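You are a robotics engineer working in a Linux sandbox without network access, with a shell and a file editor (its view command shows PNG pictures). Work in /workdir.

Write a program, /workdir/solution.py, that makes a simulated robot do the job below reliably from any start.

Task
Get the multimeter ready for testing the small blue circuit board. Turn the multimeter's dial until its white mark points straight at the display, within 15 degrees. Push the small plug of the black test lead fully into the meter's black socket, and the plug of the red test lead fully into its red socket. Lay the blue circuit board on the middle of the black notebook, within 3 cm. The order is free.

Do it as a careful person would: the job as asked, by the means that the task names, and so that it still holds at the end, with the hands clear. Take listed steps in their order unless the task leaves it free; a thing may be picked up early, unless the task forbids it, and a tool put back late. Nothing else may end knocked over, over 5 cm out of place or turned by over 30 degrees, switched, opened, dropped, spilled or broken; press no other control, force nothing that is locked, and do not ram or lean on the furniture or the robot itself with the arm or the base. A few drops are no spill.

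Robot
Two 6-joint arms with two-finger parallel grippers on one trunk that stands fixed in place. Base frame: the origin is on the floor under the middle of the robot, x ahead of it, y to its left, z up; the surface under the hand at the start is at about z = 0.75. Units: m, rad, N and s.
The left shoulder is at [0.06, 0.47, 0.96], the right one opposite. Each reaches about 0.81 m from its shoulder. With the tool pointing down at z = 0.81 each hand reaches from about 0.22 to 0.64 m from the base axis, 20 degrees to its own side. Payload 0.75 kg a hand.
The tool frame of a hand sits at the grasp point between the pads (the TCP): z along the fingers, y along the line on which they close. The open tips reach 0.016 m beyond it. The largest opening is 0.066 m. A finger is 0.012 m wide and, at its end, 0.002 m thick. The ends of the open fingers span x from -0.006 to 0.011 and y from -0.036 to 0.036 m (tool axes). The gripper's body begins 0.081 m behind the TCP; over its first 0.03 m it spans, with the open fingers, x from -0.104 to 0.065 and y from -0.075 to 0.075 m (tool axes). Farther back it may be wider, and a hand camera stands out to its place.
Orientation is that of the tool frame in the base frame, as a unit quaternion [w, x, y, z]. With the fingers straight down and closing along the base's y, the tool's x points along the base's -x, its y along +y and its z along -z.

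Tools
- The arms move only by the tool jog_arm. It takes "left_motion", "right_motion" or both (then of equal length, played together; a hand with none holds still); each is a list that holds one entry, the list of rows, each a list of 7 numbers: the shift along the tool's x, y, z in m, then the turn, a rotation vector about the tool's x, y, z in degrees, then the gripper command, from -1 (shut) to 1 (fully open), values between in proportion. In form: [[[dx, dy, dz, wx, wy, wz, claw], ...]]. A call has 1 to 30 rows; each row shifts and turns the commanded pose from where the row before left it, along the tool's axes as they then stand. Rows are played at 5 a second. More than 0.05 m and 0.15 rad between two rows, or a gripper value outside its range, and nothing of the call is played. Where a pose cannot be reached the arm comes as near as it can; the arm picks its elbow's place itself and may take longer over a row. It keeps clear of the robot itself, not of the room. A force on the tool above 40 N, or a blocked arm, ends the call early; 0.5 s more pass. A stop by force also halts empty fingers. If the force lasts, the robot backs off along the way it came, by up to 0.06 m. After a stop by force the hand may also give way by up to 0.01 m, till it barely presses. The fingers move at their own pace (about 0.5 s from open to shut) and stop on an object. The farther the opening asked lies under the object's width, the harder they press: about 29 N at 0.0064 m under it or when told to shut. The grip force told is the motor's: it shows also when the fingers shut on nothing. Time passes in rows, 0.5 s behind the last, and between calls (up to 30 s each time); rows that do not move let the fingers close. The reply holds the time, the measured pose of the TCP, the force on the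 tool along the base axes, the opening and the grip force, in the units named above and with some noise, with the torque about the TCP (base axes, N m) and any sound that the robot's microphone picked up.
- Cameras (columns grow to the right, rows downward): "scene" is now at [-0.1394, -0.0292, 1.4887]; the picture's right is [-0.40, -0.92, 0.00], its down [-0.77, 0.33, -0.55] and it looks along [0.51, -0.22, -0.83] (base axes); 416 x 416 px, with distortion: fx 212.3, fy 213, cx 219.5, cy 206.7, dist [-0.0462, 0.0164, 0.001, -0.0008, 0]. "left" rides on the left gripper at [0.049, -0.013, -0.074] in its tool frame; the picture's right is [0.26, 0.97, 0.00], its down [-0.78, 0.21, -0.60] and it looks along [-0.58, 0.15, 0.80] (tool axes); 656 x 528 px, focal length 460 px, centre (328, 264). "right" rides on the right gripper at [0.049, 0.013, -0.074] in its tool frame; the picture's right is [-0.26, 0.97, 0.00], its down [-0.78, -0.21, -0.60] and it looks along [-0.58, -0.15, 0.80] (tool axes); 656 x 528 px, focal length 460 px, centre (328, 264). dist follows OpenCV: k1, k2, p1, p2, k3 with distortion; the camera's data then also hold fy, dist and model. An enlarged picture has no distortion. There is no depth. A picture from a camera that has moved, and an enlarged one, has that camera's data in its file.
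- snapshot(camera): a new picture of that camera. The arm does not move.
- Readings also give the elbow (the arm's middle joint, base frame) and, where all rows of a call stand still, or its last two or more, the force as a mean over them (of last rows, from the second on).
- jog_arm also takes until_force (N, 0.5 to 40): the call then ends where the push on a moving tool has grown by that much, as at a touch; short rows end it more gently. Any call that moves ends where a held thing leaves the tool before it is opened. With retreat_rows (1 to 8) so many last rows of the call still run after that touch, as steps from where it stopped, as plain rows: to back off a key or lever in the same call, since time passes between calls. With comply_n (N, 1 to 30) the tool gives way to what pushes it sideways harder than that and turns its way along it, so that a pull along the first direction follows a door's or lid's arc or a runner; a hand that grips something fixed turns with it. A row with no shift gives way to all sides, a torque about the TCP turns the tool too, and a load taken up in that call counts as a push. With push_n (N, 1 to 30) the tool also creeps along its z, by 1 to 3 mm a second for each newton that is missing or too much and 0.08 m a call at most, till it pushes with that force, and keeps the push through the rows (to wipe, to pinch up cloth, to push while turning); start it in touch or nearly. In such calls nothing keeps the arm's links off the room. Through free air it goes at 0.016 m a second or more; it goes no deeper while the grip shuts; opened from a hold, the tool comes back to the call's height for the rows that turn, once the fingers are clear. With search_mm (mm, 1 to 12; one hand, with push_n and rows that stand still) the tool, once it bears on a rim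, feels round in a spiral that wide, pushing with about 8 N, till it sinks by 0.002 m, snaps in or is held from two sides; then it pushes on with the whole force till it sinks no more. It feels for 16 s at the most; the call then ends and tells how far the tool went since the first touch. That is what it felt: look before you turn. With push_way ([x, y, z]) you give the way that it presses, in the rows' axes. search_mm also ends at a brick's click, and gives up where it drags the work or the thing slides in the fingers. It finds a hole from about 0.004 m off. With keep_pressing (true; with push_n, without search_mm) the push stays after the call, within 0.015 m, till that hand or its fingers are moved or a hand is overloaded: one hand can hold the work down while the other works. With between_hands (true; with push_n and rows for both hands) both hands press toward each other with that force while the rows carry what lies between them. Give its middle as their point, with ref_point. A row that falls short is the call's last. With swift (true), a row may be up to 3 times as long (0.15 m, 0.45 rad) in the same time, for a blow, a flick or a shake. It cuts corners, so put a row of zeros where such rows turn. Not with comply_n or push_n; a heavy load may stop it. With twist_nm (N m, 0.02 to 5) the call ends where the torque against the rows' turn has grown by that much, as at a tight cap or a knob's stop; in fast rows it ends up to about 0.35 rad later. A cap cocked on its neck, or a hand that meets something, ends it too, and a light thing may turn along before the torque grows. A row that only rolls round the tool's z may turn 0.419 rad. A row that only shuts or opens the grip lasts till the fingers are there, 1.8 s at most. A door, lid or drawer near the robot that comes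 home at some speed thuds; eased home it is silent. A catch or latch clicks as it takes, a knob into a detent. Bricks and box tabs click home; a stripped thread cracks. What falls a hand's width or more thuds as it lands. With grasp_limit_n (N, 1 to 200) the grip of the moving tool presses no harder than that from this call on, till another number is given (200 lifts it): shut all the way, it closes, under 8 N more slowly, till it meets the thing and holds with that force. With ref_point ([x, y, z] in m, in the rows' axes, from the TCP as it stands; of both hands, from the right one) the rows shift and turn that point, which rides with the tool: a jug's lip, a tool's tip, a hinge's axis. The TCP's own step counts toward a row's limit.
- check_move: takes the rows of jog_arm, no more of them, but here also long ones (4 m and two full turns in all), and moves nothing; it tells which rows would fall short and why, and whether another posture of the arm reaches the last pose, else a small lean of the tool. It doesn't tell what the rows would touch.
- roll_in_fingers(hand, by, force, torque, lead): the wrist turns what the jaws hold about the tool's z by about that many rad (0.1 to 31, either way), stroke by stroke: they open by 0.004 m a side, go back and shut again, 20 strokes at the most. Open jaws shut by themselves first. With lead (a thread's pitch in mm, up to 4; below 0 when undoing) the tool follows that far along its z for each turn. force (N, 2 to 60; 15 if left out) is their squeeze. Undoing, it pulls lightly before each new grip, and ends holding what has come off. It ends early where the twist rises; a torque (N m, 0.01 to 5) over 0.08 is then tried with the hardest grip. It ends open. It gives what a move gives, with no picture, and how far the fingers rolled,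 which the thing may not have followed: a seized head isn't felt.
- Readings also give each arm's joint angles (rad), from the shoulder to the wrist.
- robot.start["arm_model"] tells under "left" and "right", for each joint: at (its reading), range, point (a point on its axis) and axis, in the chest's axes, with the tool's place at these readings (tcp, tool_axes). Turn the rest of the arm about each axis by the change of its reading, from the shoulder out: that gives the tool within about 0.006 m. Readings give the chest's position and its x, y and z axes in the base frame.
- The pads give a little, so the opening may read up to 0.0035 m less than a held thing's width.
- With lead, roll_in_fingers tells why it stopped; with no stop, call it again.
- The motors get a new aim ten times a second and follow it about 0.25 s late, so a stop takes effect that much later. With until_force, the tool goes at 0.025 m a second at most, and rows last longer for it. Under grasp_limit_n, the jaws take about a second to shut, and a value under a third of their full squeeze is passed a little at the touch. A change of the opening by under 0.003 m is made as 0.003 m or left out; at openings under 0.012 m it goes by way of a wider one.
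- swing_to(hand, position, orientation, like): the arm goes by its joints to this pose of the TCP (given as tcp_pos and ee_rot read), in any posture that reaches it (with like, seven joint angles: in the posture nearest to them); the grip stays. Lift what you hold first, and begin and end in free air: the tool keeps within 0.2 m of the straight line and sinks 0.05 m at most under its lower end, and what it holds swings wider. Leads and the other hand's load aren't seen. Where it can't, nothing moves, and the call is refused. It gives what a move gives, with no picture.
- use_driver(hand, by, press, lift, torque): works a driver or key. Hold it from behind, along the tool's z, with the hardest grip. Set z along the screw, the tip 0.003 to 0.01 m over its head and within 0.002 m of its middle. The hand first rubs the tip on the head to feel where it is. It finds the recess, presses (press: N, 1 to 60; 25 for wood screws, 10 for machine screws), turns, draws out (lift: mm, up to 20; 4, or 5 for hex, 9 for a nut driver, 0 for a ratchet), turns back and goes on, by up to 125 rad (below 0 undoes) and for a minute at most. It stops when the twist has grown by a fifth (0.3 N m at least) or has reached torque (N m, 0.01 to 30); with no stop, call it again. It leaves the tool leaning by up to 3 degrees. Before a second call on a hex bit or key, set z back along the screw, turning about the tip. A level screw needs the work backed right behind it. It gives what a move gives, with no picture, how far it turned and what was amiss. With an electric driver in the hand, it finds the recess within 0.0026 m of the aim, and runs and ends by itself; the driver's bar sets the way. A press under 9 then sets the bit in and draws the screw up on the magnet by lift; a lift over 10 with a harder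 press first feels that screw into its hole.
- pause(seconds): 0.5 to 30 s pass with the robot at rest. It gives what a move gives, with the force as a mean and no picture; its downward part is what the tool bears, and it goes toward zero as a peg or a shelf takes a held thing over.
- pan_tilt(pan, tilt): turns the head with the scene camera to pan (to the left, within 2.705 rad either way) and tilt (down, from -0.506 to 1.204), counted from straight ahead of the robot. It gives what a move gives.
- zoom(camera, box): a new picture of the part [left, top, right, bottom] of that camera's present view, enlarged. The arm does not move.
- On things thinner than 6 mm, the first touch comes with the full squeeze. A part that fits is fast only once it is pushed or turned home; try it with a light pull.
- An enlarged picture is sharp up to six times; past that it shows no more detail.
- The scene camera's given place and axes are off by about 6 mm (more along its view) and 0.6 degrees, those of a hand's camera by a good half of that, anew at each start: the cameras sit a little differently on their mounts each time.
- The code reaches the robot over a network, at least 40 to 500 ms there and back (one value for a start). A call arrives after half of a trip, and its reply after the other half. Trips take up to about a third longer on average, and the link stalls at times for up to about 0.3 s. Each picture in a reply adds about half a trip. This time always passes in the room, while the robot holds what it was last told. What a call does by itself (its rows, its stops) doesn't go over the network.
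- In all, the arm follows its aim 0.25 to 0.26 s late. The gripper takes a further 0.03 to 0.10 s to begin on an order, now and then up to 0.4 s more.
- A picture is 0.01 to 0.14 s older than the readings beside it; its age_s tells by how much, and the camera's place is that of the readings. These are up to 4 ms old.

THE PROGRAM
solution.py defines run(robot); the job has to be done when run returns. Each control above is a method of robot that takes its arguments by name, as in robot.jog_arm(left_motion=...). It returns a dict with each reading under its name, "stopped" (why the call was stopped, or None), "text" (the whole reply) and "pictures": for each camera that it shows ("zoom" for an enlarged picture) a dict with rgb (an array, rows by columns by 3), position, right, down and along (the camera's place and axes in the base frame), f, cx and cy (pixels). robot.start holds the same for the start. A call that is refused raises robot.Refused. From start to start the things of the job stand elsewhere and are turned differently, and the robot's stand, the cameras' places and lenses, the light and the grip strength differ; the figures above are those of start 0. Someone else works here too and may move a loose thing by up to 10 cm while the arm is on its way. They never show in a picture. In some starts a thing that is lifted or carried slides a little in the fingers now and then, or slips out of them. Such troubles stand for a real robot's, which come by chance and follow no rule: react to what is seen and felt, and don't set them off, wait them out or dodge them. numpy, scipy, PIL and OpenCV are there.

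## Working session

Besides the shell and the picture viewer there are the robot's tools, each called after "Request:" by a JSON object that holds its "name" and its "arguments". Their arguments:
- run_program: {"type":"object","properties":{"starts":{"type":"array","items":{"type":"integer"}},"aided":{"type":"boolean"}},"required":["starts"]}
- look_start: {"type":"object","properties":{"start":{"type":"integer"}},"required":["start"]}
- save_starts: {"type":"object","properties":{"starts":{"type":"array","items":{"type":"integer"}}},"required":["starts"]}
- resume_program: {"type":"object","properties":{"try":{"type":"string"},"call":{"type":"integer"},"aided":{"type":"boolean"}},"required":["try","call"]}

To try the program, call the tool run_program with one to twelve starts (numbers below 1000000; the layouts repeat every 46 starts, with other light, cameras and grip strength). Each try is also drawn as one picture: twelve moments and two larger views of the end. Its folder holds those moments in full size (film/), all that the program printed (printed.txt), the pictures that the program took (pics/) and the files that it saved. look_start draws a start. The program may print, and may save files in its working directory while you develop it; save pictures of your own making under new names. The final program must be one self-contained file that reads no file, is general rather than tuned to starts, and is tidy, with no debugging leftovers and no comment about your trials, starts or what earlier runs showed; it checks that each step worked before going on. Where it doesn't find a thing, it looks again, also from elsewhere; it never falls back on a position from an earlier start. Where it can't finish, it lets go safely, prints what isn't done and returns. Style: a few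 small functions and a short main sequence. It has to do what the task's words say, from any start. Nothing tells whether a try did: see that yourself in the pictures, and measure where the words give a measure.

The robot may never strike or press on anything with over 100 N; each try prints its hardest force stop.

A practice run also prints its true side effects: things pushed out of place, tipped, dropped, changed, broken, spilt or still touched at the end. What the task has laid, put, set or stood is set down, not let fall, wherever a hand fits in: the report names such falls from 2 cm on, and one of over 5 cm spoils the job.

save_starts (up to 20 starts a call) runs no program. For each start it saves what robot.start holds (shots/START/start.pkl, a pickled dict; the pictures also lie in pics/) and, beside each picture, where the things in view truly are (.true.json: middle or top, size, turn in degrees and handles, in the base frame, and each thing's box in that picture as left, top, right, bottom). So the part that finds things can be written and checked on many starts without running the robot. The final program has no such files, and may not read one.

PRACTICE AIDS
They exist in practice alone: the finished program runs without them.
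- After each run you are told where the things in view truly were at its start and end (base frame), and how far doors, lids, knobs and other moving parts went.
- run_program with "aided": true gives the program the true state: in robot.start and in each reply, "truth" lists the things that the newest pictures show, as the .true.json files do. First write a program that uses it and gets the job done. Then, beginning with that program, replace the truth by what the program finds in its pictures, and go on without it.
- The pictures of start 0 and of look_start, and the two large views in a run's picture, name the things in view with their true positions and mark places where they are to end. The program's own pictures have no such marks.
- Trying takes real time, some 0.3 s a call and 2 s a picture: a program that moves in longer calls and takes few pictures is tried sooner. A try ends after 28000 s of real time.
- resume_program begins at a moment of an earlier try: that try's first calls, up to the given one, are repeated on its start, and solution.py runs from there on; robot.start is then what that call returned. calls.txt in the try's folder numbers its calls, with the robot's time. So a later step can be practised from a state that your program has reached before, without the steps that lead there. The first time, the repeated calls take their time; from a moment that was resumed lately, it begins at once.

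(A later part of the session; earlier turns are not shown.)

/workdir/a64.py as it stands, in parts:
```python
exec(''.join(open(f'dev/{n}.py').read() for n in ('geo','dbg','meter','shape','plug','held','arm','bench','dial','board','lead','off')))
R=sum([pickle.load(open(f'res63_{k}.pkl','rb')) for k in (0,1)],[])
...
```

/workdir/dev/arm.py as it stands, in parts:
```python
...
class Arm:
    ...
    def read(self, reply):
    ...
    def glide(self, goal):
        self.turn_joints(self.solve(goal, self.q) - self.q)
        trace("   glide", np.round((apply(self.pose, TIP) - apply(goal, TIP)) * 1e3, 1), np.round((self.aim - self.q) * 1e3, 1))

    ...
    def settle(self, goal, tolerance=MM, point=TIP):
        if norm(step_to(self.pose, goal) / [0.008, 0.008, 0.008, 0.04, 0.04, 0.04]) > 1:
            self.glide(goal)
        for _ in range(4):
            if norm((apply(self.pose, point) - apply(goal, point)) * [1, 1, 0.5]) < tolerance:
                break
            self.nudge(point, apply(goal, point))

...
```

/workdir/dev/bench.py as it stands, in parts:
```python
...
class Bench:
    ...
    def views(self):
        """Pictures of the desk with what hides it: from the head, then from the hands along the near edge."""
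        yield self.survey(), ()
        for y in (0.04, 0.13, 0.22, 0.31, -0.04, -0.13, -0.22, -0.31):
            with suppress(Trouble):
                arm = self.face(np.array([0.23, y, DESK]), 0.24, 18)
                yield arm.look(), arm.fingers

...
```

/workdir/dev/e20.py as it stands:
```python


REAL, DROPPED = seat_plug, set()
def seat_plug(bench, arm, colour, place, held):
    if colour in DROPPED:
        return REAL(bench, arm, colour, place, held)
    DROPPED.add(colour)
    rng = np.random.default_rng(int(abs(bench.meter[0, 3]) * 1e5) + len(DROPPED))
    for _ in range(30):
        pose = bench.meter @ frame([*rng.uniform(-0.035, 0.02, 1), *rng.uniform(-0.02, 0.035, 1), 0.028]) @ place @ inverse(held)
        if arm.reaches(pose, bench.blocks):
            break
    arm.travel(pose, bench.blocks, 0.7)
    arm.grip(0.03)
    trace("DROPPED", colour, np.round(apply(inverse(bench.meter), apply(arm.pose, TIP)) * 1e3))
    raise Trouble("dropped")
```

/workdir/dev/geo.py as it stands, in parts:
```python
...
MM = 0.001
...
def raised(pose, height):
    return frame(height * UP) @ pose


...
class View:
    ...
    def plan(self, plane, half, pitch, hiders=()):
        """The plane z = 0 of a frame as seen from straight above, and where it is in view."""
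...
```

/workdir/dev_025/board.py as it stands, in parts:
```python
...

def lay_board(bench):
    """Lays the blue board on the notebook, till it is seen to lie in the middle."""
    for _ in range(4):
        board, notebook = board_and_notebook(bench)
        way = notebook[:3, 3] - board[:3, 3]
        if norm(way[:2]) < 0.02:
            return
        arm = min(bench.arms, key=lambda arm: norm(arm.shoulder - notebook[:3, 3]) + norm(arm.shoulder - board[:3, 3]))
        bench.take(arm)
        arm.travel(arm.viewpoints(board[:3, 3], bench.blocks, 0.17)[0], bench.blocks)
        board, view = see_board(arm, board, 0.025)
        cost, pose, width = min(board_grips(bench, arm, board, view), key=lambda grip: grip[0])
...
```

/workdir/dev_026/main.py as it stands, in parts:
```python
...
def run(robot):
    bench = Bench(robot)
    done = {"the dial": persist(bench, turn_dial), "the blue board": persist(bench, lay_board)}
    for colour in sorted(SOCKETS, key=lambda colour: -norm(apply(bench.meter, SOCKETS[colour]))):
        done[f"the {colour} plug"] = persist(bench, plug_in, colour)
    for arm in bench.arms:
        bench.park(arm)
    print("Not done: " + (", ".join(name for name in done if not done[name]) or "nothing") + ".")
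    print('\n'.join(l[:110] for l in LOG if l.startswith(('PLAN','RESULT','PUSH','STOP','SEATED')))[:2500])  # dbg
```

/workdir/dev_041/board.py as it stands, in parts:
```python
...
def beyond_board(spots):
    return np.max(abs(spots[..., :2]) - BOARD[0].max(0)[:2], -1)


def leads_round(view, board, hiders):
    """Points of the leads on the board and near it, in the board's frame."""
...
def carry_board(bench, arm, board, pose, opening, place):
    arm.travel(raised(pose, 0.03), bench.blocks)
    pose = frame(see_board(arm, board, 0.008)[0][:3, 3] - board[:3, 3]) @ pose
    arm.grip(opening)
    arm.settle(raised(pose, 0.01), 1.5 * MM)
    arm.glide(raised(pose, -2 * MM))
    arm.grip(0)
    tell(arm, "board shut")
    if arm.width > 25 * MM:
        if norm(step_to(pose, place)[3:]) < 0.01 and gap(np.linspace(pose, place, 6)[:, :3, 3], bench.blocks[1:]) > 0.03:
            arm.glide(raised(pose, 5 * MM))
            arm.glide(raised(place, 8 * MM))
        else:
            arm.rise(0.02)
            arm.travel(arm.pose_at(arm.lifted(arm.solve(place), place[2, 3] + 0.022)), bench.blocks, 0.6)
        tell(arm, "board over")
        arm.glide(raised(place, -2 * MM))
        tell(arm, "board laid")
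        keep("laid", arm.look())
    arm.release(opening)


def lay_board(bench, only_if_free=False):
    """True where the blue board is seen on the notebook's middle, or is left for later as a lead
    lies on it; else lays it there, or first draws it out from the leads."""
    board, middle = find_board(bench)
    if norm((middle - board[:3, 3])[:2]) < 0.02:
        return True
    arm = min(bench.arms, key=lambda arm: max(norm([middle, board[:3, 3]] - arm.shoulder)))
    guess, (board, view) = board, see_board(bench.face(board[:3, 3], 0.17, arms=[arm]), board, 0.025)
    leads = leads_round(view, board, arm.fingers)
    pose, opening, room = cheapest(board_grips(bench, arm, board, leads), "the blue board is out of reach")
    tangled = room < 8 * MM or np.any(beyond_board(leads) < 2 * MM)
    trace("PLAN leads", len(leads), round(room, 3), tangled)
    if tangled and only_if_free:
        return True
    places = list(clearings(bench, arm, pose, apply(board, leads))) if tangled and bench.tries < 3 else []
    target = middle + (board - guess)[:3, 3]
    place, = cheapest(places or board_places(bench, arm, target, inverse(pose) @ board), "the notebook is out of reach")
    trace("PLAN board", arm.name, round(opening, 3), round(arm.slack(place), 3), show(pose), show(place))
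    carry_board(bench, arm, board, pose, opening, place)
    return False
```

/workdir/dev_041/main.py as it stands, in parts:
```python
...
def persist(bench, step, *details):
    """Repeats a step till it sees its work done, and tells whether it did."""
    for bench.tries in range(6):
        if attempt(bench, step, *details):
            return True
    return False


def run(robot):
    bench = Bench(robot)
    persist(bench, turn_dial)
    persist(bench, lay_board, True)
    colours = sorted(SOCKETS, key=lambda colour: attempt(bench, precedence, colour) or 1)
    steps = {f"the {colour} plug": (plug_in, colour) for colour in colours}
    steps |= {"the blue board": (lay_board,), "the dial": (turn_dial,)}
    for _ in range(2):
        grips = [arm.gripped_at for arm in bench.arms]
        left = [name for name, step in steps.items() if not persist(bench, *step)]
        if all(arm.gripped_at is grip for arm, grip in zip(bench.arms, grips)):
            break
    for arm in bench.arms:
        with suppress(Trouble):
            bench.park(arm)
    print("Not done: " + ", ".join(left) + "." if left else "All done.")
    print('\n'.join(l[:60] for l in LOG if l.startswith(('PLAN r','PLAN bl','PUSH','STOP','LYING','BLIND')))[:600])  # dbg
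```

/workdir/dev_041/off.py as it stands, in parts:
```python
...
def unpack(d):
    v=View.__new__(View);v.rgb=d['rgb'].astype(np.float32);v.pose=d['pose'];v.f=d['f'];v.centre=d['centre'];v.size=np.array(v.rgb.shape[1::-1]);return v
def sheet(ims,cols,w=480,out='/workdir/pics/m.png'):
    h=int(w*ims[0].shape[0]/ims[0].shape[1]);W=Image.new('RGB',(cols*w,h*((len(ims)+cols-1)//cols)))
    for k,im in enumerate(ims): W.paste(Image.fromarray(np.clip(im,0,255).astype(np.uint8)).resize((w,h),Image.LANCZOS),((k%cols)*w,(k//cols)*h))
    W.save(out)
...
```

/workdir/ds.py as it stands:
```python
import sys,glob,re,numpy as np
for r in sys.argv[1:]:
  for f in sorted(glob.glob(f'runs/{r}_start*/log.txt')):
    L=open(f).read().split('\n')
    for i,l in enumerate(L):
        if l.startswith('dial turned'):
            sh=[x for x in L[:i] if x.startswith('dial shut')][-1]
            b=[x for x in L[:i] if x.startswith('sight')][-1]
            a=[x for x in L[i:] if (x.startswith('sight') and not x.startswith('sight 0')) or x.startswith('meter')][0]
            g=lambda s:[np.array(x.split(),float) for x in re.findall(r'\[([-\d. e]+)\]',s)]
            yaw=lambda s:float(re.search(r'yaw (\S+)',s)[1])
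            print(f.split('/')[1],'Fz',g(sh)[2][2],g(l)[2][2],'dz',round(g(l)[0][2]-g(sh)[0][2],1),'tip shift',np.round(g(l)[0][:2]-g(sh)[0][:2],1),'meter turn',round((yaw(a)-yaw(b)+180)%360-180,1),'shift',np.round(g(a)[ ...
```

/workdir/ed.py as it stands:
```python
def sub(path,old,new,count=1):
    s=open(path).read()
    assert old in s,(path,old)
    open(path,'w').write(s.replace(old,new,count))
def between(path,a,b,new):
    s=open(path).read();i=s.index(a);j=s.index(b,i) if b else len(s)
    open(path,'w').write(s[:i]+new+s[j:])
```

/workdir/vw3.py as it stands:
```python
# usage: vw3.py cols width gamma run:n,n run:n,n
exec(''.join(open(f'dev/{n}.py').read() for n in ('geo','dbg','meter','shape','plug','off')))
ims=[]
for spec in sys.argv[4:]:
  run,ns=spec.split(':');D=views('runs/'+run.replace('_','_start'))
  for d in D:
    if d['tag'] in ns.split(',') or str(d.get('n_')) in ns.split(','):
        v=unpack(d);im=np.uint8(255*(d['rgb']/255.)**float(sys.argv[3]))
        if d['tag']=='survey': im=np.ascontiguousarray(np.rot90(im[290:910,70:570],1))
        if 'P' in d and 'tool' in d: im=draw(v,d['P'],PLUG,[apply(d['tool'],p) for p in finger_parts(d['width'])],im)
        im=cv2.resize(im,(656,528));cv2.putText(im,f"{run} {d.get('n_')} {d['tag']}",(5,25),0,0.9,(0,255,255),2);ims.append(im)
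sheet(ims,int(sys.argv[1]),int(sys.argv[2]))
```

```bash
cd /workdir; python3 ds.py 042; grep -n -B14 -A8 "^dial turned" runs/042_start0/log.txt | cut -c1-200; grep -n -B8 -A25 "^STOP " runs/042_start0/log.txt | grep -v keep | cut -c1-170
```

```text
042_start0 Fz 4.2 16.8 dz -0.4 tip shift [-2.3  2.3] meter turn 0.0 shift [ 0.5 -0.5] Tz ['0.15'] mark 89 0.84
042_start17 Fz 7.1 21.9 dz -0.4 tip shift [-1.6 -1.5] meter turn 0.1 shift [-0.8 -0.9] Tz ['0.09'] mark 89 0.96
042_start22 Fz 4.0 15.8 dz -0.5 tip shift [ 0.3 -0.3] meter turn 0.7 shift [-2.8  1. ] Tz ['-0.02'] mark 90 0.69
042_start23 Fz 3.6 14.9 dz -0.5 tip shift [ 0.8 -1.7] meter turn -0.6 shift [-3.1  1.7] Tz ['0.12'] mark 91 0.8
042_start24 Fz 2.3 18.1 dz -1.5 tip shift [2.8 3. ] meter turn 1.7 shift [-6.5  8.1] Tz ['-0.01'] mark 88 0.68
042_start25 Fz 5.8 14.8 dz -1.0 tip shift [ 1.3 -1.5] meter turn -0.1 shift [-3.3  3. ] Tz ['0.14'] mark 92 0.9
042_start26 Fz 5.7 20.5 dz -0.2 tip shift [0.7 1.6] meter turn -0.2 shift [-0.9  1.5] Tz ['0.15'] mark 91 0.85
042_start4 Fz 5.1 14.7 dz -0.9 tip shift [0.8 0.3] meter turn -0.6 shift [0.3 1.2] Tz ['0.05'] mark 91 0.73
21-mount right [ 7.  -2.8 -7.4] [0.82 0.82 0.82 0.82 0.36]
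22-offsets [ -3.5  10.8  -4.9 -58.9 -12.2 -51.    2.5  -2.1 -33. ] [1.2 1.7 0.8 2.1]
23-  travel right 0.81 [346.4 -68.7 845.5] yaw -126.1 z [-0.051 -0.07  -0.996]
24-sight 46 [360.4 -57.7 776. ] yaw -97.0 z [-0.007  0.009  1.   ]
25-keep 6 sight
26-mark 181 0.93
27-  travel right 0.84 [360.4 -57.7 822. ] yaw -96.0 z [ 0.  0. -1.]
28-sight 42 [360.3 -58.1 775.8] yaw -97.0 z [-0.003  0.005  1.   ]
29-keep 7 sight
30-   glide [ 2.   1.9 -0.2] [ -1.8   3.1  16.1  17.8  -7.4 -14.5]
31-   nudge [-2.  -1.9  0.2] [ 0.3  0.1 -1.3] [ -0.5   2.5  13.3  15.1  -1.1 -10.5]
32-   nudge [-0.3 -0.1 -2.7] [-0.3 -1.2 -0.8] [ 0.6  1.7 11.8 14.7 -3.5 -7.3]
33-dial shut None [360.3 -59.4 795.9] yaw -96.2 z [-0.014 -0.003 -1.   ] [-1.3 -3.   4.2] [0.12, -0.08, 0.01] 0.0058 29.3 []
34-HEARD ['heard: click, click']
35:dial turned None [358.  -57.1 795.5] yaw 174.0 z [-0.006 -0.003 -1.   ] [ 4.1 10.6 16.8] [-0.29, -0.01, 0.15] 0.0058 29.3 ['heard: click, click']
36-   glide [0.7 0.9 0.9] [ -1.6 -29.6  -6.9  13.8   8.7 -12.4]
37-  travel right 0.84 [367.4 -80.4 844.6] yaw -71.0 z [-0.051 -0.07  -0.996]
38-sight 51 [360.8 -58.6 776.2] yaw -97.0 z [0.    0.005 1.   ]
39-keep 8 sight
40-mark 89 0.84
41-  travel right 0.81 [ 250. -320. 1000.] yaw -135.0 z [ 0.  0. -1.]
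42-keep 9 survey
43-board 0.78 [ 315.  -175.5  750. ] yaw 70.0 z [0. 0. 1.]
207-  travel right 0.81 [ 308.1 -175.4  797.5] yaw -110.0 z [ 0.089  0.243 -0.966]
208-see board 0.7 [ 308.6 -173.4  750. ] yaw 70.0 z [0. 0. 1.]
210-   glide [1.5 2.8 5.3] [ -1.7  13.5   4.3  -6.8  15.  -11.7]
211-   nudge [-1.5 -2.8 -5.3] [ 0.1 -0.5 -0.3] [ -2.4  12.5   5.2   4.   13.5 -23.8]
212-   glide [-0.  -0.1  2.3] [ -1.6  19.7   4.3   4.9   7.7 -20.9]
213-board shut None [ 307.1 -173.8  767.9] yaw -109.6 z [ 0.089  0.243 -0.966] [-3.1 -3.8 11.8] [-0.19, 0.59, 0.1] 0.031 29.3 []
214-   glide [2.7 2.6 2.1] [ -6.1 -22.7  -3.8  -5.   19.8 -10.7]
215:STOP right [-0.4 -1.4 -0.3] 0.228 stopped in row 9 (right hand): the held thing left the tool; the commanded pose is now the measured one
216-TROUBLE the right arm was stopped: stopped in row 9 (right hand): the held thing left the tool; the commanded pose is now the measured one
217-   glide [-2.3 -1.7  1. ] [ -0.7 -20.9   4.7 -15.   -0.3  11. ]
218-  travel right 0.81 [ 250. -320. 1000.] yaw -135.0 z [ 0.  0. -1.]
220-meter 0.42 [364.9 -66.1 776. ] yaw -80.0 z [0. 0. 1.] [(array([0.43, 0.28]), array([0.9 , 0.58]))]
222-board 0.73 [ 354. -192.  750.] yaw 70.0 z [0. 0. 1.]
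223-notebook 0.84 [ 607. -150.  750.] yaw 88.0 z [0. 0. 1.]
224-  travel right 0.81 [ 331.6 -204.3  828.7] yaw -136.6 z [-0.063 -0.06  -0.996]
225-see board 0.74 [ 349.1 -190.6  750. ] yaw 70.0 z [0. 0. 1.]
227-PLAN leads 301 0.019 True
228-PLAN board right 0.044 0.18 [ 344.8 -202.3  767.5] yaw -110.0 z [ 0.089  0.243 -0.966] [ 409.5 -181.3  767.5] yaw -110.0 z [ 0.089  0.243 -0.966]
229-  travel right 0.81 [ 344.8 -202.3  797.5] yaw -110.0 z [ 0.089  0.243 -0.966]
230-see board 0.74 [ 348.4 -190.6  750. ] yaw 70.0 z [0. 0. 1.]
232-   glide [ 0.7  0.5 -1.2] [-3.6 12.1  4.4 -6.8  4.5 -7.2]
233-   glide [-0.8  0.5  0.5] [ -0.4  13.7   3.7 -12.8   2.5   5.8]
234-board shut None [ 342.1 -200.9  766. ] yaw -109.5 z [ 0.086  0.243 -0.966] [-0.1 -1.8  7.9] [0.01, 0.33, -0.01] 0.0312 29.0 []
235-   glide [ 2.3 -0.2  1.4] [ -1.2 -22.4  -3.   -7.1   5.1  -3.3]
236-   glide [-1.4 -1.1 -2.7] [ -1.4  10.1  -4.6 -10.8   4.4   2.8]
237-board over None [ 408.2 -182.4  772.8] yaw -109.9 z [ 0.082  0.241 -0.967] [-11.5  -6.2   3.2] [0.13, -0.37, -0.14] 0.0312 28.7 []
238-   glide [-0.8 -0.4  0.4] [  0.3  10.4  -1.5  -0.2  -5.3 -10.8]
239-board laid None [ 408.7 -181.6  765.8] yaw -110.1 z [ 0.084  0.237 -0.968] [-11.   -8.4   4.3] [-0.04, 0.06, -0.02] 0.0312 29.4 []
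```

```bash
cd /workdir; for s in 0 24; do echo == $s; grep -E "^(sight|PLAN|PUSH|dial turned|board laid|  press|SEATED|meter)" runs/042_start$s/log.txt | cut -c1-100 | sed 's/ z \[.*//' | tail -n +6; done
```

```text
== 0
sight 46 [360.4 -57.7 776. ] yaw -97.0
sight 42 [360.3 -58.1 775.8] yaw -97.0
dial turned None [358.  -57.1 795.5] yaw 174.0
sight 51 [360.8 -58.6 776.2] yaw -97.0
PLAN leads 394 0.008 True
sight 52 [343.3 -55.6 782.5] yaw -93.6
sight 54 [347.7 -43.6 777. ] yaw -95.5
sight 38 [352.5 -45.2 777.4] yaw -94.3
sight 43 [353.1 -39.9 775.8] yaw -94.1
PLAN red 0.9 right flip 0 tilt 12 swing 60
sight 27 [359.1 -58.9 775.9] yaw -97.1
  press 6 [-0.2 -0.6  1.5] [-1.1 -3.1  9.6] False
  press 10 [-0.3 -0.9  1.4] [-0.7 -2.6 12. ] False
  press 14 [-0.3 -1.3  0.3] [ 4.7  5.7 16.6] True
PUSH right 0.153 14 True
sight 48 [359.7 -59.3 776.1] yaw -97.0
SEATED red 1.07 [-0.2 -0.   0.6  0.  -0.1 -1.9]
PLAN black 0.84 right flip 180 tilt 12 swing 15
sight 26 [357.6 -57.6 775.5] yaw -96.9
  press 6 [-0.5 -0.5  1.5] [ 1.1  1.4 11. ] False
  press 10 [-0.6 -0.6  1.5] [ 3.3  2.5 14. ] False
  press 14 [-0.6 -0.8  1.4] [ 5.8  8.3 18.8] False
  press 18 [-0.6 -0.8  1.3] [ 4.5  1.2 20.3] False
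  press 22 [-0.9 -0.9  0.3] [ 4.  -0.4 21.4] True
PUSH right 0.141 22 True
sight 46 [359.1 -59.5 775.9] yaw -96.0
SEATED black 0.94 [-0.   0.1  0.2  0.1 -0.1  2.4]
PLAN leads 524 0.0 True
PLAN board right 0.044 0.224 [ 308.1 -175.4  767.5] yaw -110.0
meter 0.42 [364.9 -66.1 776. ] yaw -80.0
PLAN leads 301 0.019 True
PLAN board right 0.044 0.18 [ 344.8 -202.3  767.5] yaw -110.0
board laid None [ 408.7 -181.6  765.8] yaw -110.1
PLAN leads 0 1.0 False
PLAN board right 0.044 0.061 [ 412.5 -170.8  767.5] yaw -110.0
board laid None [ 596.7 -152.3  780.2] yaw -149.9
sight 47 [361.2 -69.1 776.3] yaw -83.9
sight 42 [361.1 -69.2 776. ] yaw -83.9
SEATED red 1.46 [-0.   0.1  0.7  0.2 -0.1 -2. ]
sight 42 [361.1 -69.5 776.2] yaw -83.9
SEATED black 1.02 [-0.1  0.1  0.5  0.2 -0.2  3.2]
sight 47 [361.5 -69.2 776.1] yaw -83.9
== 24
sight 54 [441.   38.5 777. ] yaw 116.0
sight 49 [440.5  40.7 776.1] yaw 116.0
dial turned None [439.9  48.3 793.3] yaw 26.1
sight 43 [434.   48.8 776.1] yaw 117.7
sight 49 [418.5  34.1 771.9] yaw 117.2
sight 51 [416.1  42.2 778. ] yaw 118.3
sight 48 [428.4  38.4 777.5] yaw 118.5
sight 53 [424.3  34.6 775.1] yaw 119.2
PLAN leads 0 1.0 False
PLAN board right 0.044 0.069 [416.6 -81.  767.5] yaw -174.0
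board laid None [ 614.6 -151.   782.7] yaw -150.0
PLAN black 1.1 left flip 180 tilt 12 swing 90
sight 35 [434.7  49.  776.1] yaw 117.7
  press 6 [0.3 0.4 1.7] [ 4.7 -5.7 10.2] False
  press 10 [0.3 0.9 1.6] [-0.5 -0.1 12.6] False
  press 14 [0.  1.2 0.5] [ 2.9 -2.3 15.5] True
PUSH left 0.063 14 True
sight 45 [435.2  47.7 776.5] yaw 118.0
SEATED black 1.72 [-0.   0.2  0.2  0.1  0.1 -0.5]
PLAN red 1.55 left flip 180 tilt 2 swing 0
sight 26 [434.8  46.6 776. ] yaw 117.6
  press 6 [ 1.4 -0.8  3.1] [0.3 0.1 9.9] False
  press 10 [ 1.3 -0.4  2.9] [ 3.5 -3.7 13.5] False
  press 14 [ 1.5 -0.3  2.2] [ 14.2 -11.9  20. ] False
  press 18 [ 1.3 -0.5  2.2] [-0.6  5.5 20.5] False
  press 22 [ 0.9 -0.   1.2] [11.3 -4.8 26.1] True
PUSH left 0.03 22 True
sight 40 [435.1  48.5 776.8] yaw 118.1
SEATED red 1.4 [ 0.1 -0.1  0.7 -0.5  0.6  0.1]
sight 45 [434.6  49.5 776.2] yaw 118.0
sight 44 [434.5  50.2 776. ] yaw 118.1
SEATED black 1.66 [-0.   0.   0.3 -0.3  0.6 -0.3]
sight 43 [434.2  50.3 775.8] yaw 118.1
SEATED red 1.69 [ 0.1 -0.2  0.3  0.1 -0.   0.5]
sight 46 [434.7  49.7 776.5] yaw 117.9
```

```bash
cd /workdir; grep -n "keep.*\(board\|survey\|laid\)" runs/042_start0/log.txt | tr '\n' ' '; sed -n 196,216p runs/042_start0/log.txt | cut -c1-200;  python3 vw3.py 4 480 0.7 042_0:board,survey,laid
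```

```text
3:keep 1 survey 42:keep 9 survey 47:keep 10 board 50:keep 11 survey 83:keep 18 survey 199:keep 52 survey 204:keep 53 board 209:keep 54 board 219:keep 55 survey 221:keep 56 survey 226:keep 57 board 231:keep 58 board 240:keep 59 laid 243:keep 60 survey 248:keep 61 board 253:keep 62 board 261:keep 63 laid 264:keep 64 survey 282:keep 70 survey SEATED black 0.94 [-0.   0.1  0.2  0.1 -0.1  2.4]
keep 51 seated
  travel right 0.81 [ 250. -320. 1000.] yaw -135.0 z [ 0.  0. -1.]
keep 52 survey
board 0.74 [ 313.5 -175.5  750. ] yaw 70.0 z [0. 0. 1.]
notebook 0.84 [ 607. -150.  750.] yaw 88.0 z [0. 0. 1.]
  travel right 0.81 [ 306.3 -174.   832.4] yaw -130.7 z [-0.223 -0.259 -0.94 ]
see board 0.73 [ 308.6 -174.1  750. ] yaw 70.0 z [0. 0. 1.]
keep 53 board
PLAN leads 524 0.0 True
PLAN board right 0.044 0.224 [ 308.1 -175.4  767.5] yaw -110.0 z [ 0.089  0.243 -0.966] [ 369.5 -201.3  767.5] yaw -110.0 z [ 0.089  0.243 -0.966]
  travel right 0.81 [ 308.1 -175.4  797.5] yaw -110.0 z [ 0.089  0.243 -0.966]
see board 0.7 [ 308.6 -173.4  750. ] yaw 70.0 z [0. 0. 1.]
keep 54 board
   glide [1.5 2.8 5.3] [ -1.7  13.5   4.3  -6.8  15.  -11.7]
   nudge [-1.5 -2.8 -5.3] [ 0.1 -0.5 -0.3] [ -2.4  12.5   5.2   4.   13.5 -23.8]
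   glide [-0.  -0.1  2.3] [ -1.6  19.7   4.3   4.9   7.7 -20.9]
board shut None [ 307.1 -173.8  767.9] yaw -109.6 z [ 0.089  0.243 -0.966] [-3.1 -3.8 11.8] [-0.19, 0.59, 0.1] 0.031 29.3 []
   glide [2.7 2.6 2.1] [ -6.1 -22.7  -3.8  -5.   19.8 -10.7]
STOP right [-0.4 -1.4 -0.3] 0.228 stopped in row 9 (right hand): the held thing left the tool; the commanded pose is now the measured one
TROUBLE the right arm was stopped: stopped in row 9 (right hand): the held thing left the tool; the commanded pose is now the measured one
```

View /workdir/pics/m.png

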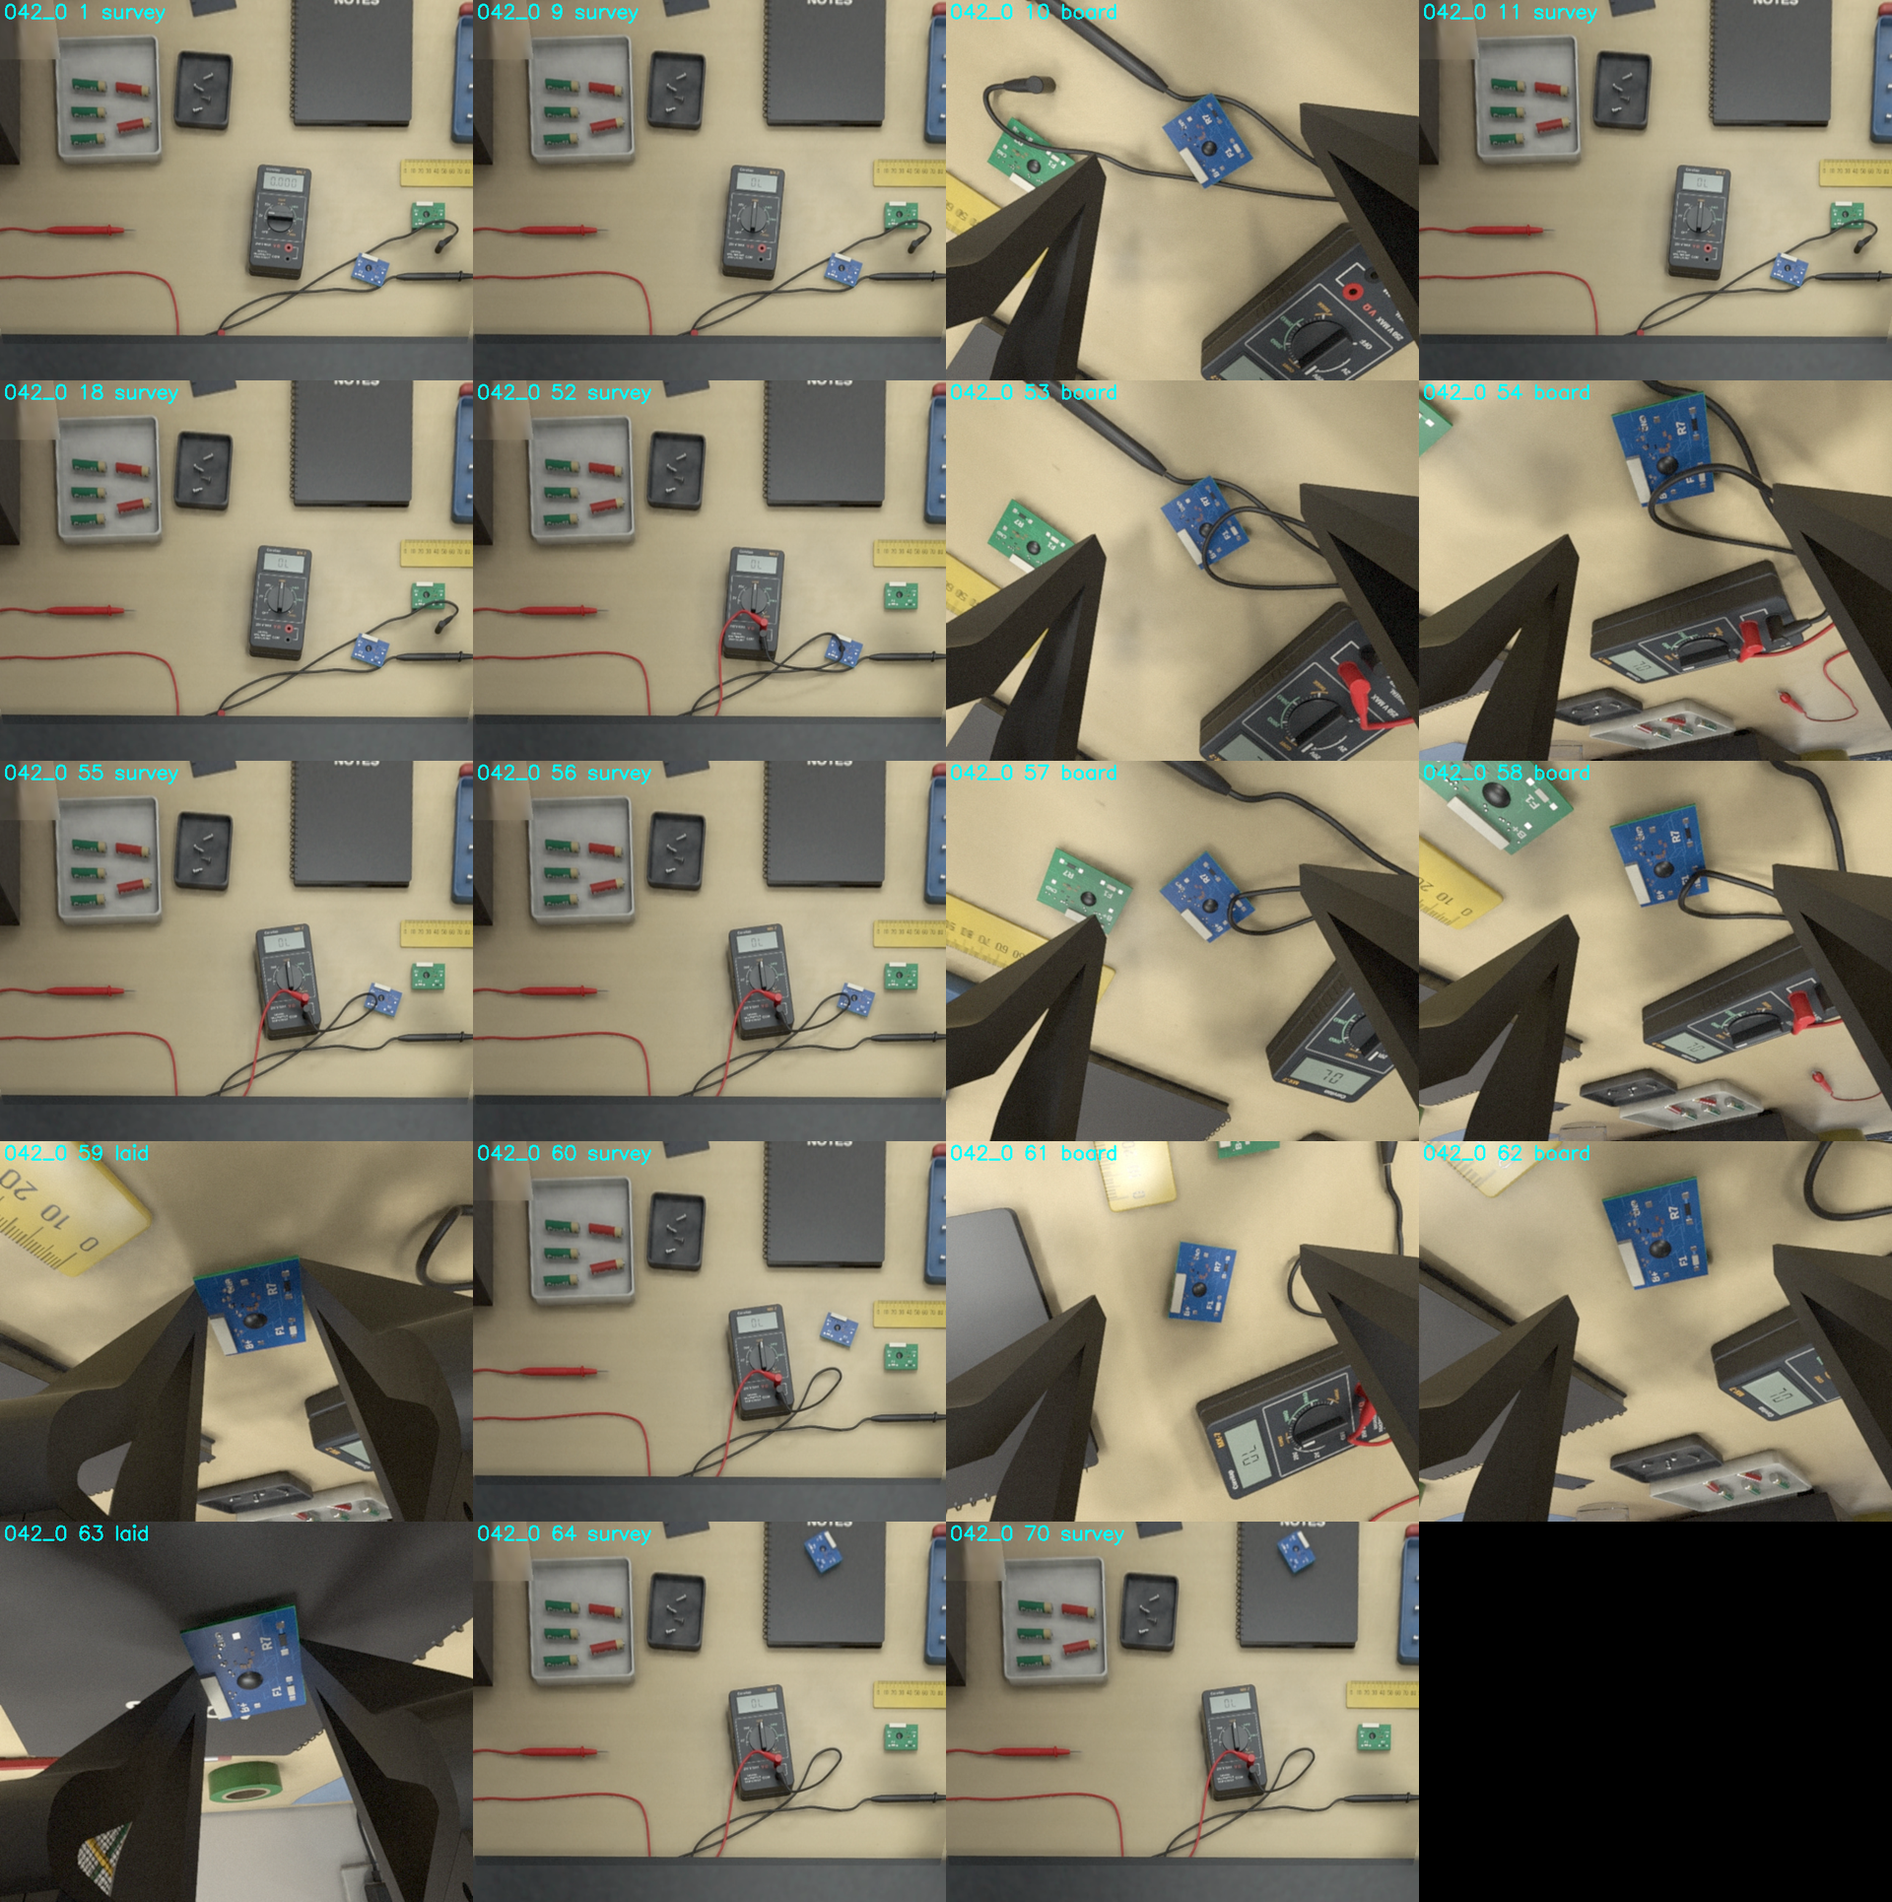

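```bash
cd /workdir; grep -H "PLAN leads" runs/03[5-9]*/log.txt runs/04*/log.txt | grep -v "leads 0 " | sed 's/runs.//; s/.log.txt.PLAN//'
```

```text
035_start10 leads 71
035_start10 leads 71
035_start12 leads 1
035_start13 leads 0
035_start14 leads 38
035_start14 leads 0
035_start16 leads 0
035_start17 leads 0
035_start18 leads 0
035_start8 leads 83
035_start8 leads 0
036_start0 leads 139
036_start0 leads 121
036_start15 leads 0
036_start17 leads 0
036_start17 leads 0
036_start19 leads 0
036_start2 leads 74
036_start2 leads 0
036_start3 leads 0
036_start5 leads 1
036_start5 leads 108
036_start5 leads 137
036_start52 leads 9
036_start7 leads 0
036_start9 leads 0
041_start0 leads 255 0.015 True
041_start0 leads 276 0.008 True
041_start0 leads 94 0.03 False
041_start20 leads 1 0.032 False
041_start4 leads 98 0.016 False
041_start49 leads 215 0.017 False
041_start6 leads 162 0.022 False
042_start0 leads 394 0.008 True
042_start0 leads 524 0.0 True
042_start0 leads 301 0.019 True
042_start22 leads 137 0.016 True
042_start22 leads 120 0.016 True
042_start25 leads 19 0.046 False
042_start26 leads 66 0.041 False
042_start4 leads 29 0.019 False
```

```bash
cd /workdir; cat > a65.py <<'EOF'
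exec(''.join(open(f'dev/{n}.py').read() for n in ('geo','dbg','meter','shape','plug','held','arm','bench','dial','board','lead','off')))
ims=[]
for run in ['035_start10','035_start8','036_start0','036_start5','036_start2','041_start0','041_start49','041_start6','042_start0','042_start22']:
    D=views('runs/'+run)
    for k,d in enumerate(D):
        if d['tag']=='board' and D[k-1]['tag']!='board':
            v=unpack(d);B=d['P'];L=leads_round(v,B,())
            if len(L)<50: continue
            im=np.uint8(255*(v.plan(raised(B,0.002),(0.06,0.048),0.0002)[0]/255)**0.7).copy()
            for p in L: cv2.circle(im,(int(p[0]/0.0002+300),int(240-p[1]/0.0002)),2,(255,0,0) if beyond_board(p)<-0.003 else (0,255,0),-1)
            cv2.putText(im,f"{run} {d['n_']} {beyond_board(L).min()*1e3:.1f}",(5,25),0,0.9,(255,0,255),2);ims.append(im)
sheet(ims,5,380)
EOF
python3 a65.py
```

```text
(no output)
```

View /workdir/pics/m.png

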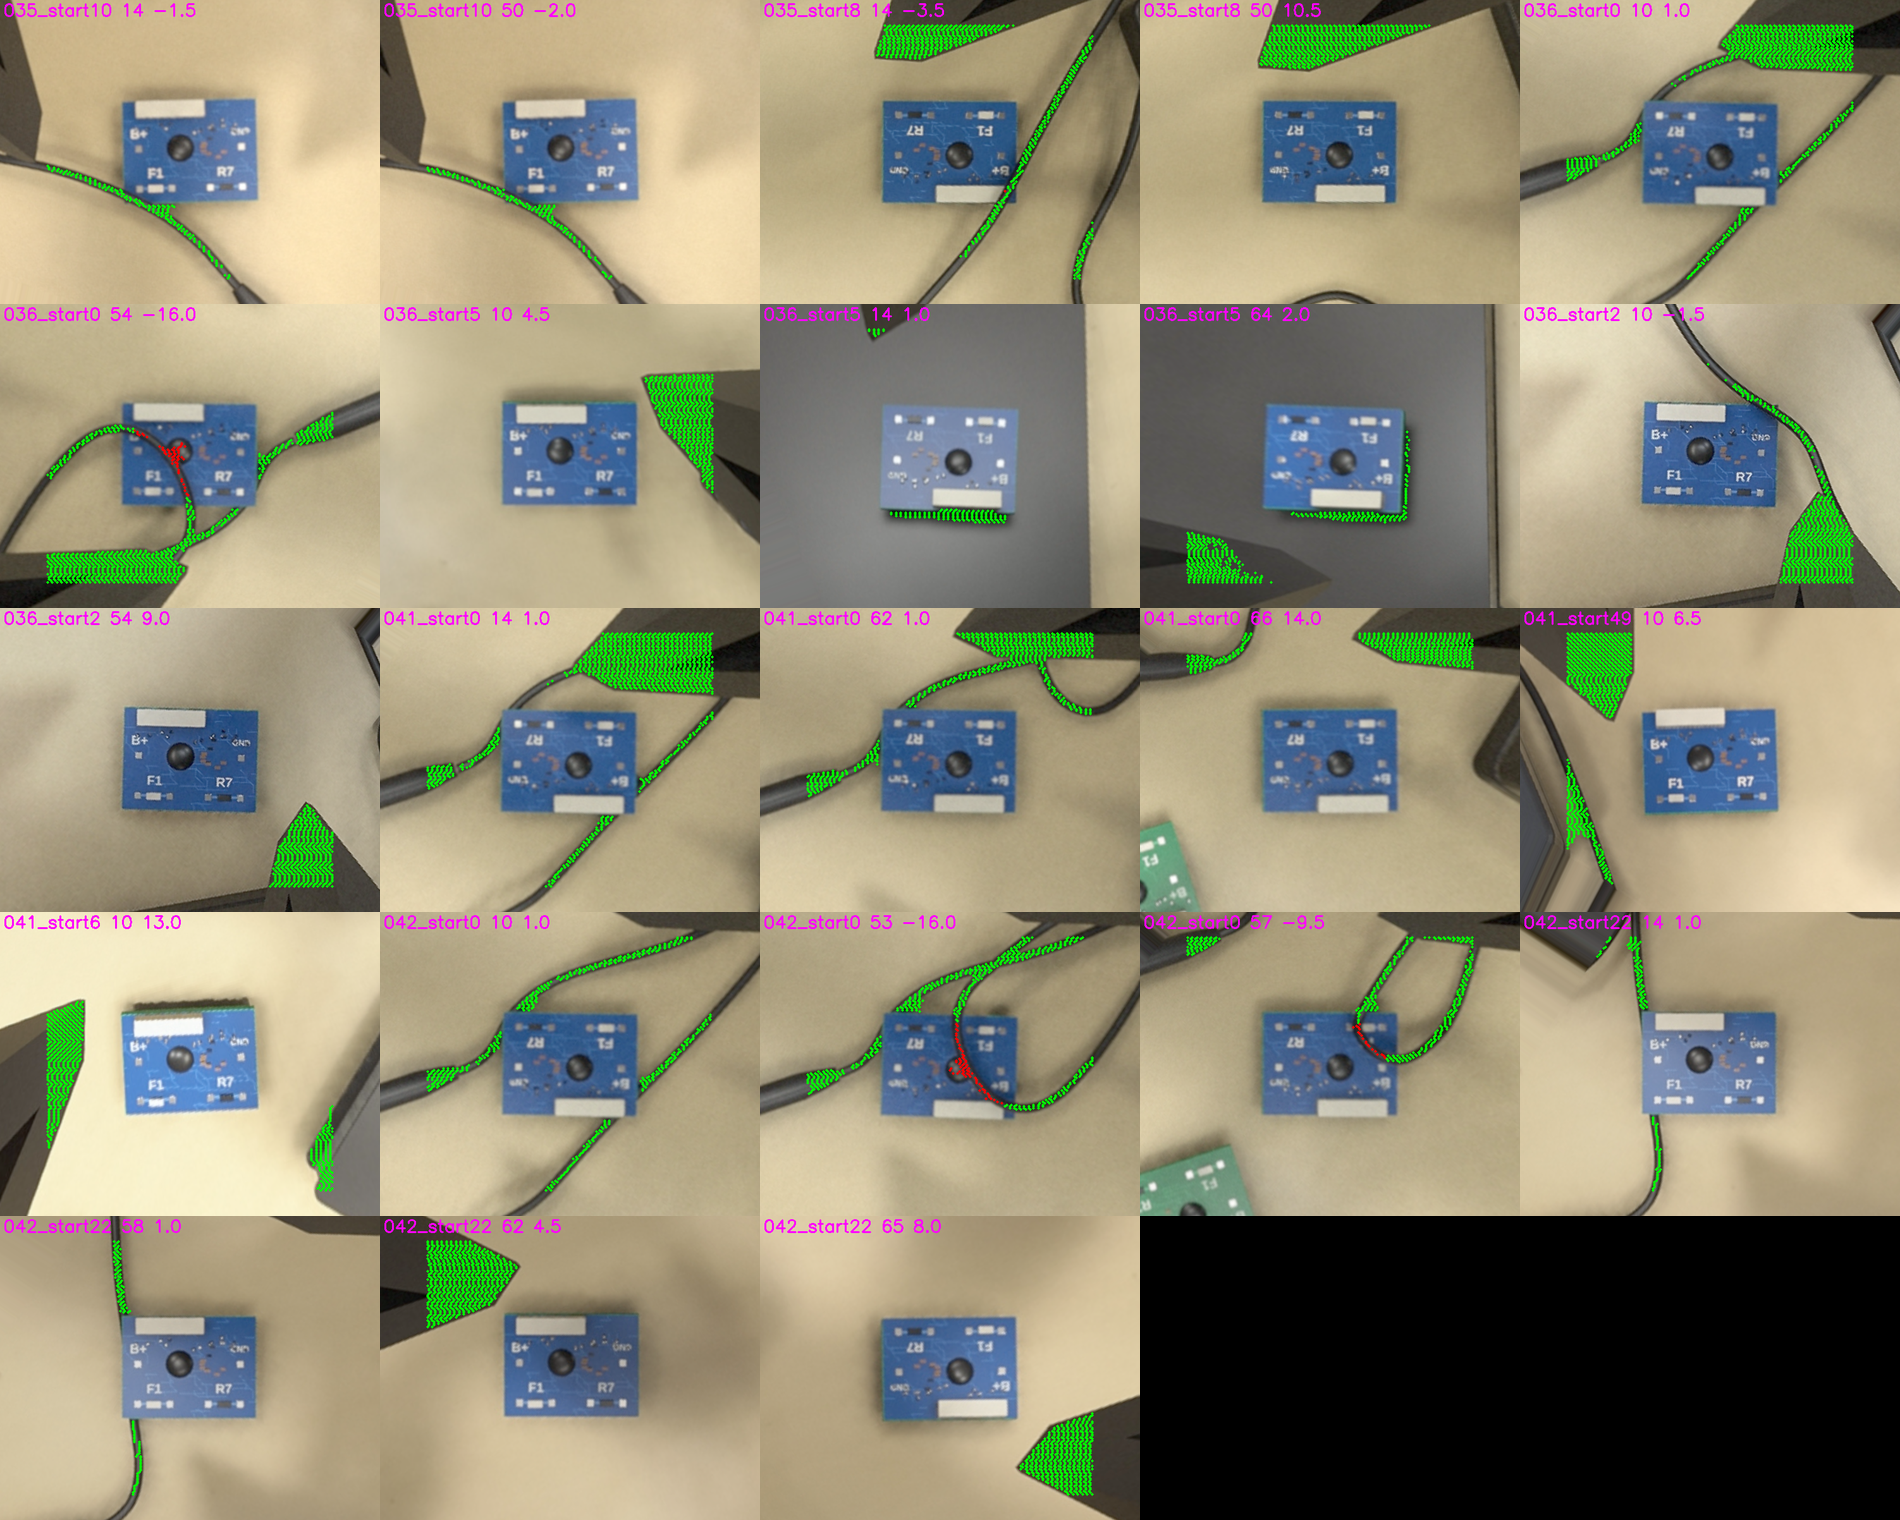

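```bash
cd /workdir; grep -n "" runs/042_start22/log.txt | sed -n '/keep 57/,$p' | grep -v keep | cut -c1-190 | head -50
```

```text
224:board 0.65 [363. -90. 750.] yaw 70.0 z [0. 0. 1.]
225:notebook 0.91 [637. -51. 750.] yaw 88.0 z [0. 0. 1.]
226:  travel right 0.81 [356.3 -87.7 832.3] yaw -128.6 z [-0.213 -0.267 -0.94 ]
227:see board 0.74 [ 351.8 -104.7  750. ] yaw 70.0 z [0. 0. 1.]
229:PLAN leads 120 0.016 True
230:PLAN board right 0.044 0.111 [ 351.3 -106.   767.5] yaw -110.0 z [ 0.089  0.243 -0.966] [369.5 -41.3 767.5] yaw -110.0 z [ 0.089  0.243 -0.966]
231:  travel right 0.81 [ 351.3 -106.   797.5] yaw -110.0 z [ 0.089  0.243 -0.966]
232:see board 0.78 [ 352.5 -103.3  750. ] yaw 70.0 z [0. 0. 1.]
234:   glide [-0.5  0.8 -1.7] [ -2.3   5.7  -6.8 -23.2  15.7   9.7]
235:   glide [-0.9 -0.3  0.2] [ -0.4   6.9   1.5 -18.2  11.9   8.5]
236:board shut None [ 351.  -104.9  765.6] yaw -109.7 z [ 0.088  0.24  -0.967] [3.6 1.8 5.9] [-0.31, 0.44, 0.04] 0.0308 32.3 []
237:   glide [3.3 0.8 2.9] [  0.1 -26.8  -5.4 -17.2  17.1  12.7]
238:   glide [-0.8 -2.1 -2.2] [ 0.8  7.8 -8.5 -5.2 15.2 -6.5]
239:board over None [368.8 -43.3 773.3] yaw -110.5 z [ 0.089  0.233 -0.968] [ -7.4 -10.7   3.3] [0.04, -0.11, 0.03] 0.0308 32.7 []
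240:   glide [-0.3 -0.5 -0.1] [-1.1  6.6 -5.5 -8.5  7.8 -1. ]
241:board laid None [369.3 -41.8 765.4] yaw -109.9 z [ 0.083  0.241 -0.967] [ -9.8 -12.2   5.1] [-0.11, -0.04, 0.04] 0.0308 32.2 []
243:   glide [1.4 1.5 1. ] [ -1.4 -29.   -0.6  -8.8  21.4  -0.4]
244:  travel right 0.81 [ 250. -320. 1000.] yaw -135.0 z [ 0.  0. -1.]
246:board 0.61 [379.5 -25.5 750. ] yaw 70.0 z [0. 0. 1.]
247:notebook 0.91 [637. -51. 750.] yaw 88.0 z [0. 0. 1.]
248:  travel right 0.81 [348.1 -24.1 826.4] yaw 126.0 z [ 0.247  0.343 -0.906]
249:see board 0.72 [369.  -43.7 750. ] yaw 70.0 z [0. 0. 1.]
251:PLAN leads 0 1.0 False
252:PLAN board right 0.044 0.04 [368.5 -45.  767.5] yaw -110.0 z [ 0.089  0.243 -0.966] [612.9 -78.8 780.3] yaw -144.7 z [ 0.525  0.371 -0.766]
253:  travel right 0.81 [368.5 -45.  797.5] yaw -110.0 z [ 0.089  0.243 -0.966]
254:see board 0.69 [369.  -40.2 750. ] yaw 70.0 z [0. 0. 1.]
256:   glide [2.2 3.1 3.1] [  3.9  12.1  12.  -23.3  22.3   5.4]
257:   nudge [-2.2 -3.1 -3.1] [0.7 0.7 0.6] [  3.4  12.6  12.9 -21.   24.9   8.3]
258:   glide [3.6 6.1 4.7] [  1.5  11.8  18.3 -20.2  26.9  -1.6]
259:board shut None [370.4 -34.1 771.4] yaw -109.9 z [ 0.099  0.26  -0.961] [-3.5 -4.   5.6] [-0.01, 0.05, -0.02] 0.0039 31.9 []
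260:   glide [3.9 6.3 7.9] [ -2.5 -21.4  15.9 -22.4  29.6   2. ]
261:  travel right 0.81 [ 250. -320. 1000.] yaw -135.0 z [ 0.  0. -1.]
263:board 0.6 [391.5 -27.  750. ] yaw 80.0 z [0. 0. 1.]
264:notebook 0.91 [637. -51. 750.] yaw 88.0 z [0. 0. 1.]
265:  travel right 0.81 [372.4  -8.7 828.3] yaw 123.5 z [ 0.104  0.139 -0.985]
266:see board 0.76 [380.3 -45.2 750. ] yaw -108.0 z [0. 0. 1.]
268:PLAN leads 0 1.0 False
269:PLAN board right 0.044 0.041 [379.9 -46.6 767.5] yaw -108.0 z [ 0.08   0.246 -0.966] [612.2 -78.8 780.3] yaw -144.7 z [ 0.525  0.371 -0.766]
270:  travel right 0.81 [379.9 -46.6 797.5] yaw -108.0 z [ 0.08   0.246 -0.966]
271:see board 0.66 [380.3 -43.1 750. ] yaw -108.0 z [0. 0. 1.]
273:   glide [2.3 5.1 4.2] [  0.2  15.4  14.8 -34.1  31.   12.7]
274:   nudge [-2.3 -5.1 -4.2] [ 0.4 -0.8 -0.9] [  0.   14.2  13.7 -28.5  32.8   5. ]
275:   glide [-0.3  2.6  0.1] [ -5.3   9.   16.7 -31.1  26.6   9. ]
276:board shut None [379.6 -41.9 765.2] yaw -107.6 z [ 0.077  0.247 -0.966] [-7.2 -9.3  3.3] [0.35, -0.21, -0.09] 0.0308 31.7 []
277:  travel right 0.81 [612.2 -78.8 802.3] yaw -144.7 z [ 0.525  0.371 -0.766]
278:board over None [610.2 -75.6 811.6] yaw -145.8 z [ 0.52   0.381 -0.765] [-18.2 -12.5   4. ] [-0.19, 0.36, 0.03] 0.0308 31.6 []
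279:   glide [4.4 3.5 6.9] [ -4.8   9.1  11.9 -29.4  33.1   0.4]
280:board laid None [616.3 -75.4 784.9] yaw -145.0 z [ 0.54   0.378 -0.752] [3.4 2.  4.9] [-0.19, 0.4, -0.07] 0.0308 31.7 []
282:   glide [-0.6  2.3 -1.2] [ -1.6 -33.7  14.5 -33.1  32.8   5. ]
283:  travel right 0.81 [ 250. -320. 1000.] yaw -135.0 z [ 0.  0. -1.]
```

```bash
cd /workdir; python3 - <<'EOF'
from ed import *
sub('dev/board.py','    arm.glide(raised(pose, -2 * MM))\n','    arm.settle(raised(pose, -2 * MM), 2.5 * MM)\n')
sub('dev/board.py','        arm.glide(raised(place, -2 * MM))\n','        arm.settle(raised(place, -2 * MM), 3 * MM)\n')
between('dev/board.py','def lay_board(','    board, middle = find_board','''def lay_board(bench):
    """True where the blue board is seen on the notebook's middle; else lays it there, or first
    draws it out from under a lead."""
''')
sub('dev/board.py','room < 8 * MM or np.any(beyond_board(leads) < 2 * MM)','room < 5 * MM or np.any(beyond_board(leads) < -0.7 * MM)')
sub('dev/board.py','''    if tangled and only_if_free:
        return True
''','')
sub('dev/main.py','persist(bench, lay_board, True)','persist(bench, lay_board)')
EOF
./mk.sh xlib.py main.py e20.py
```

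```text
(no output)
```

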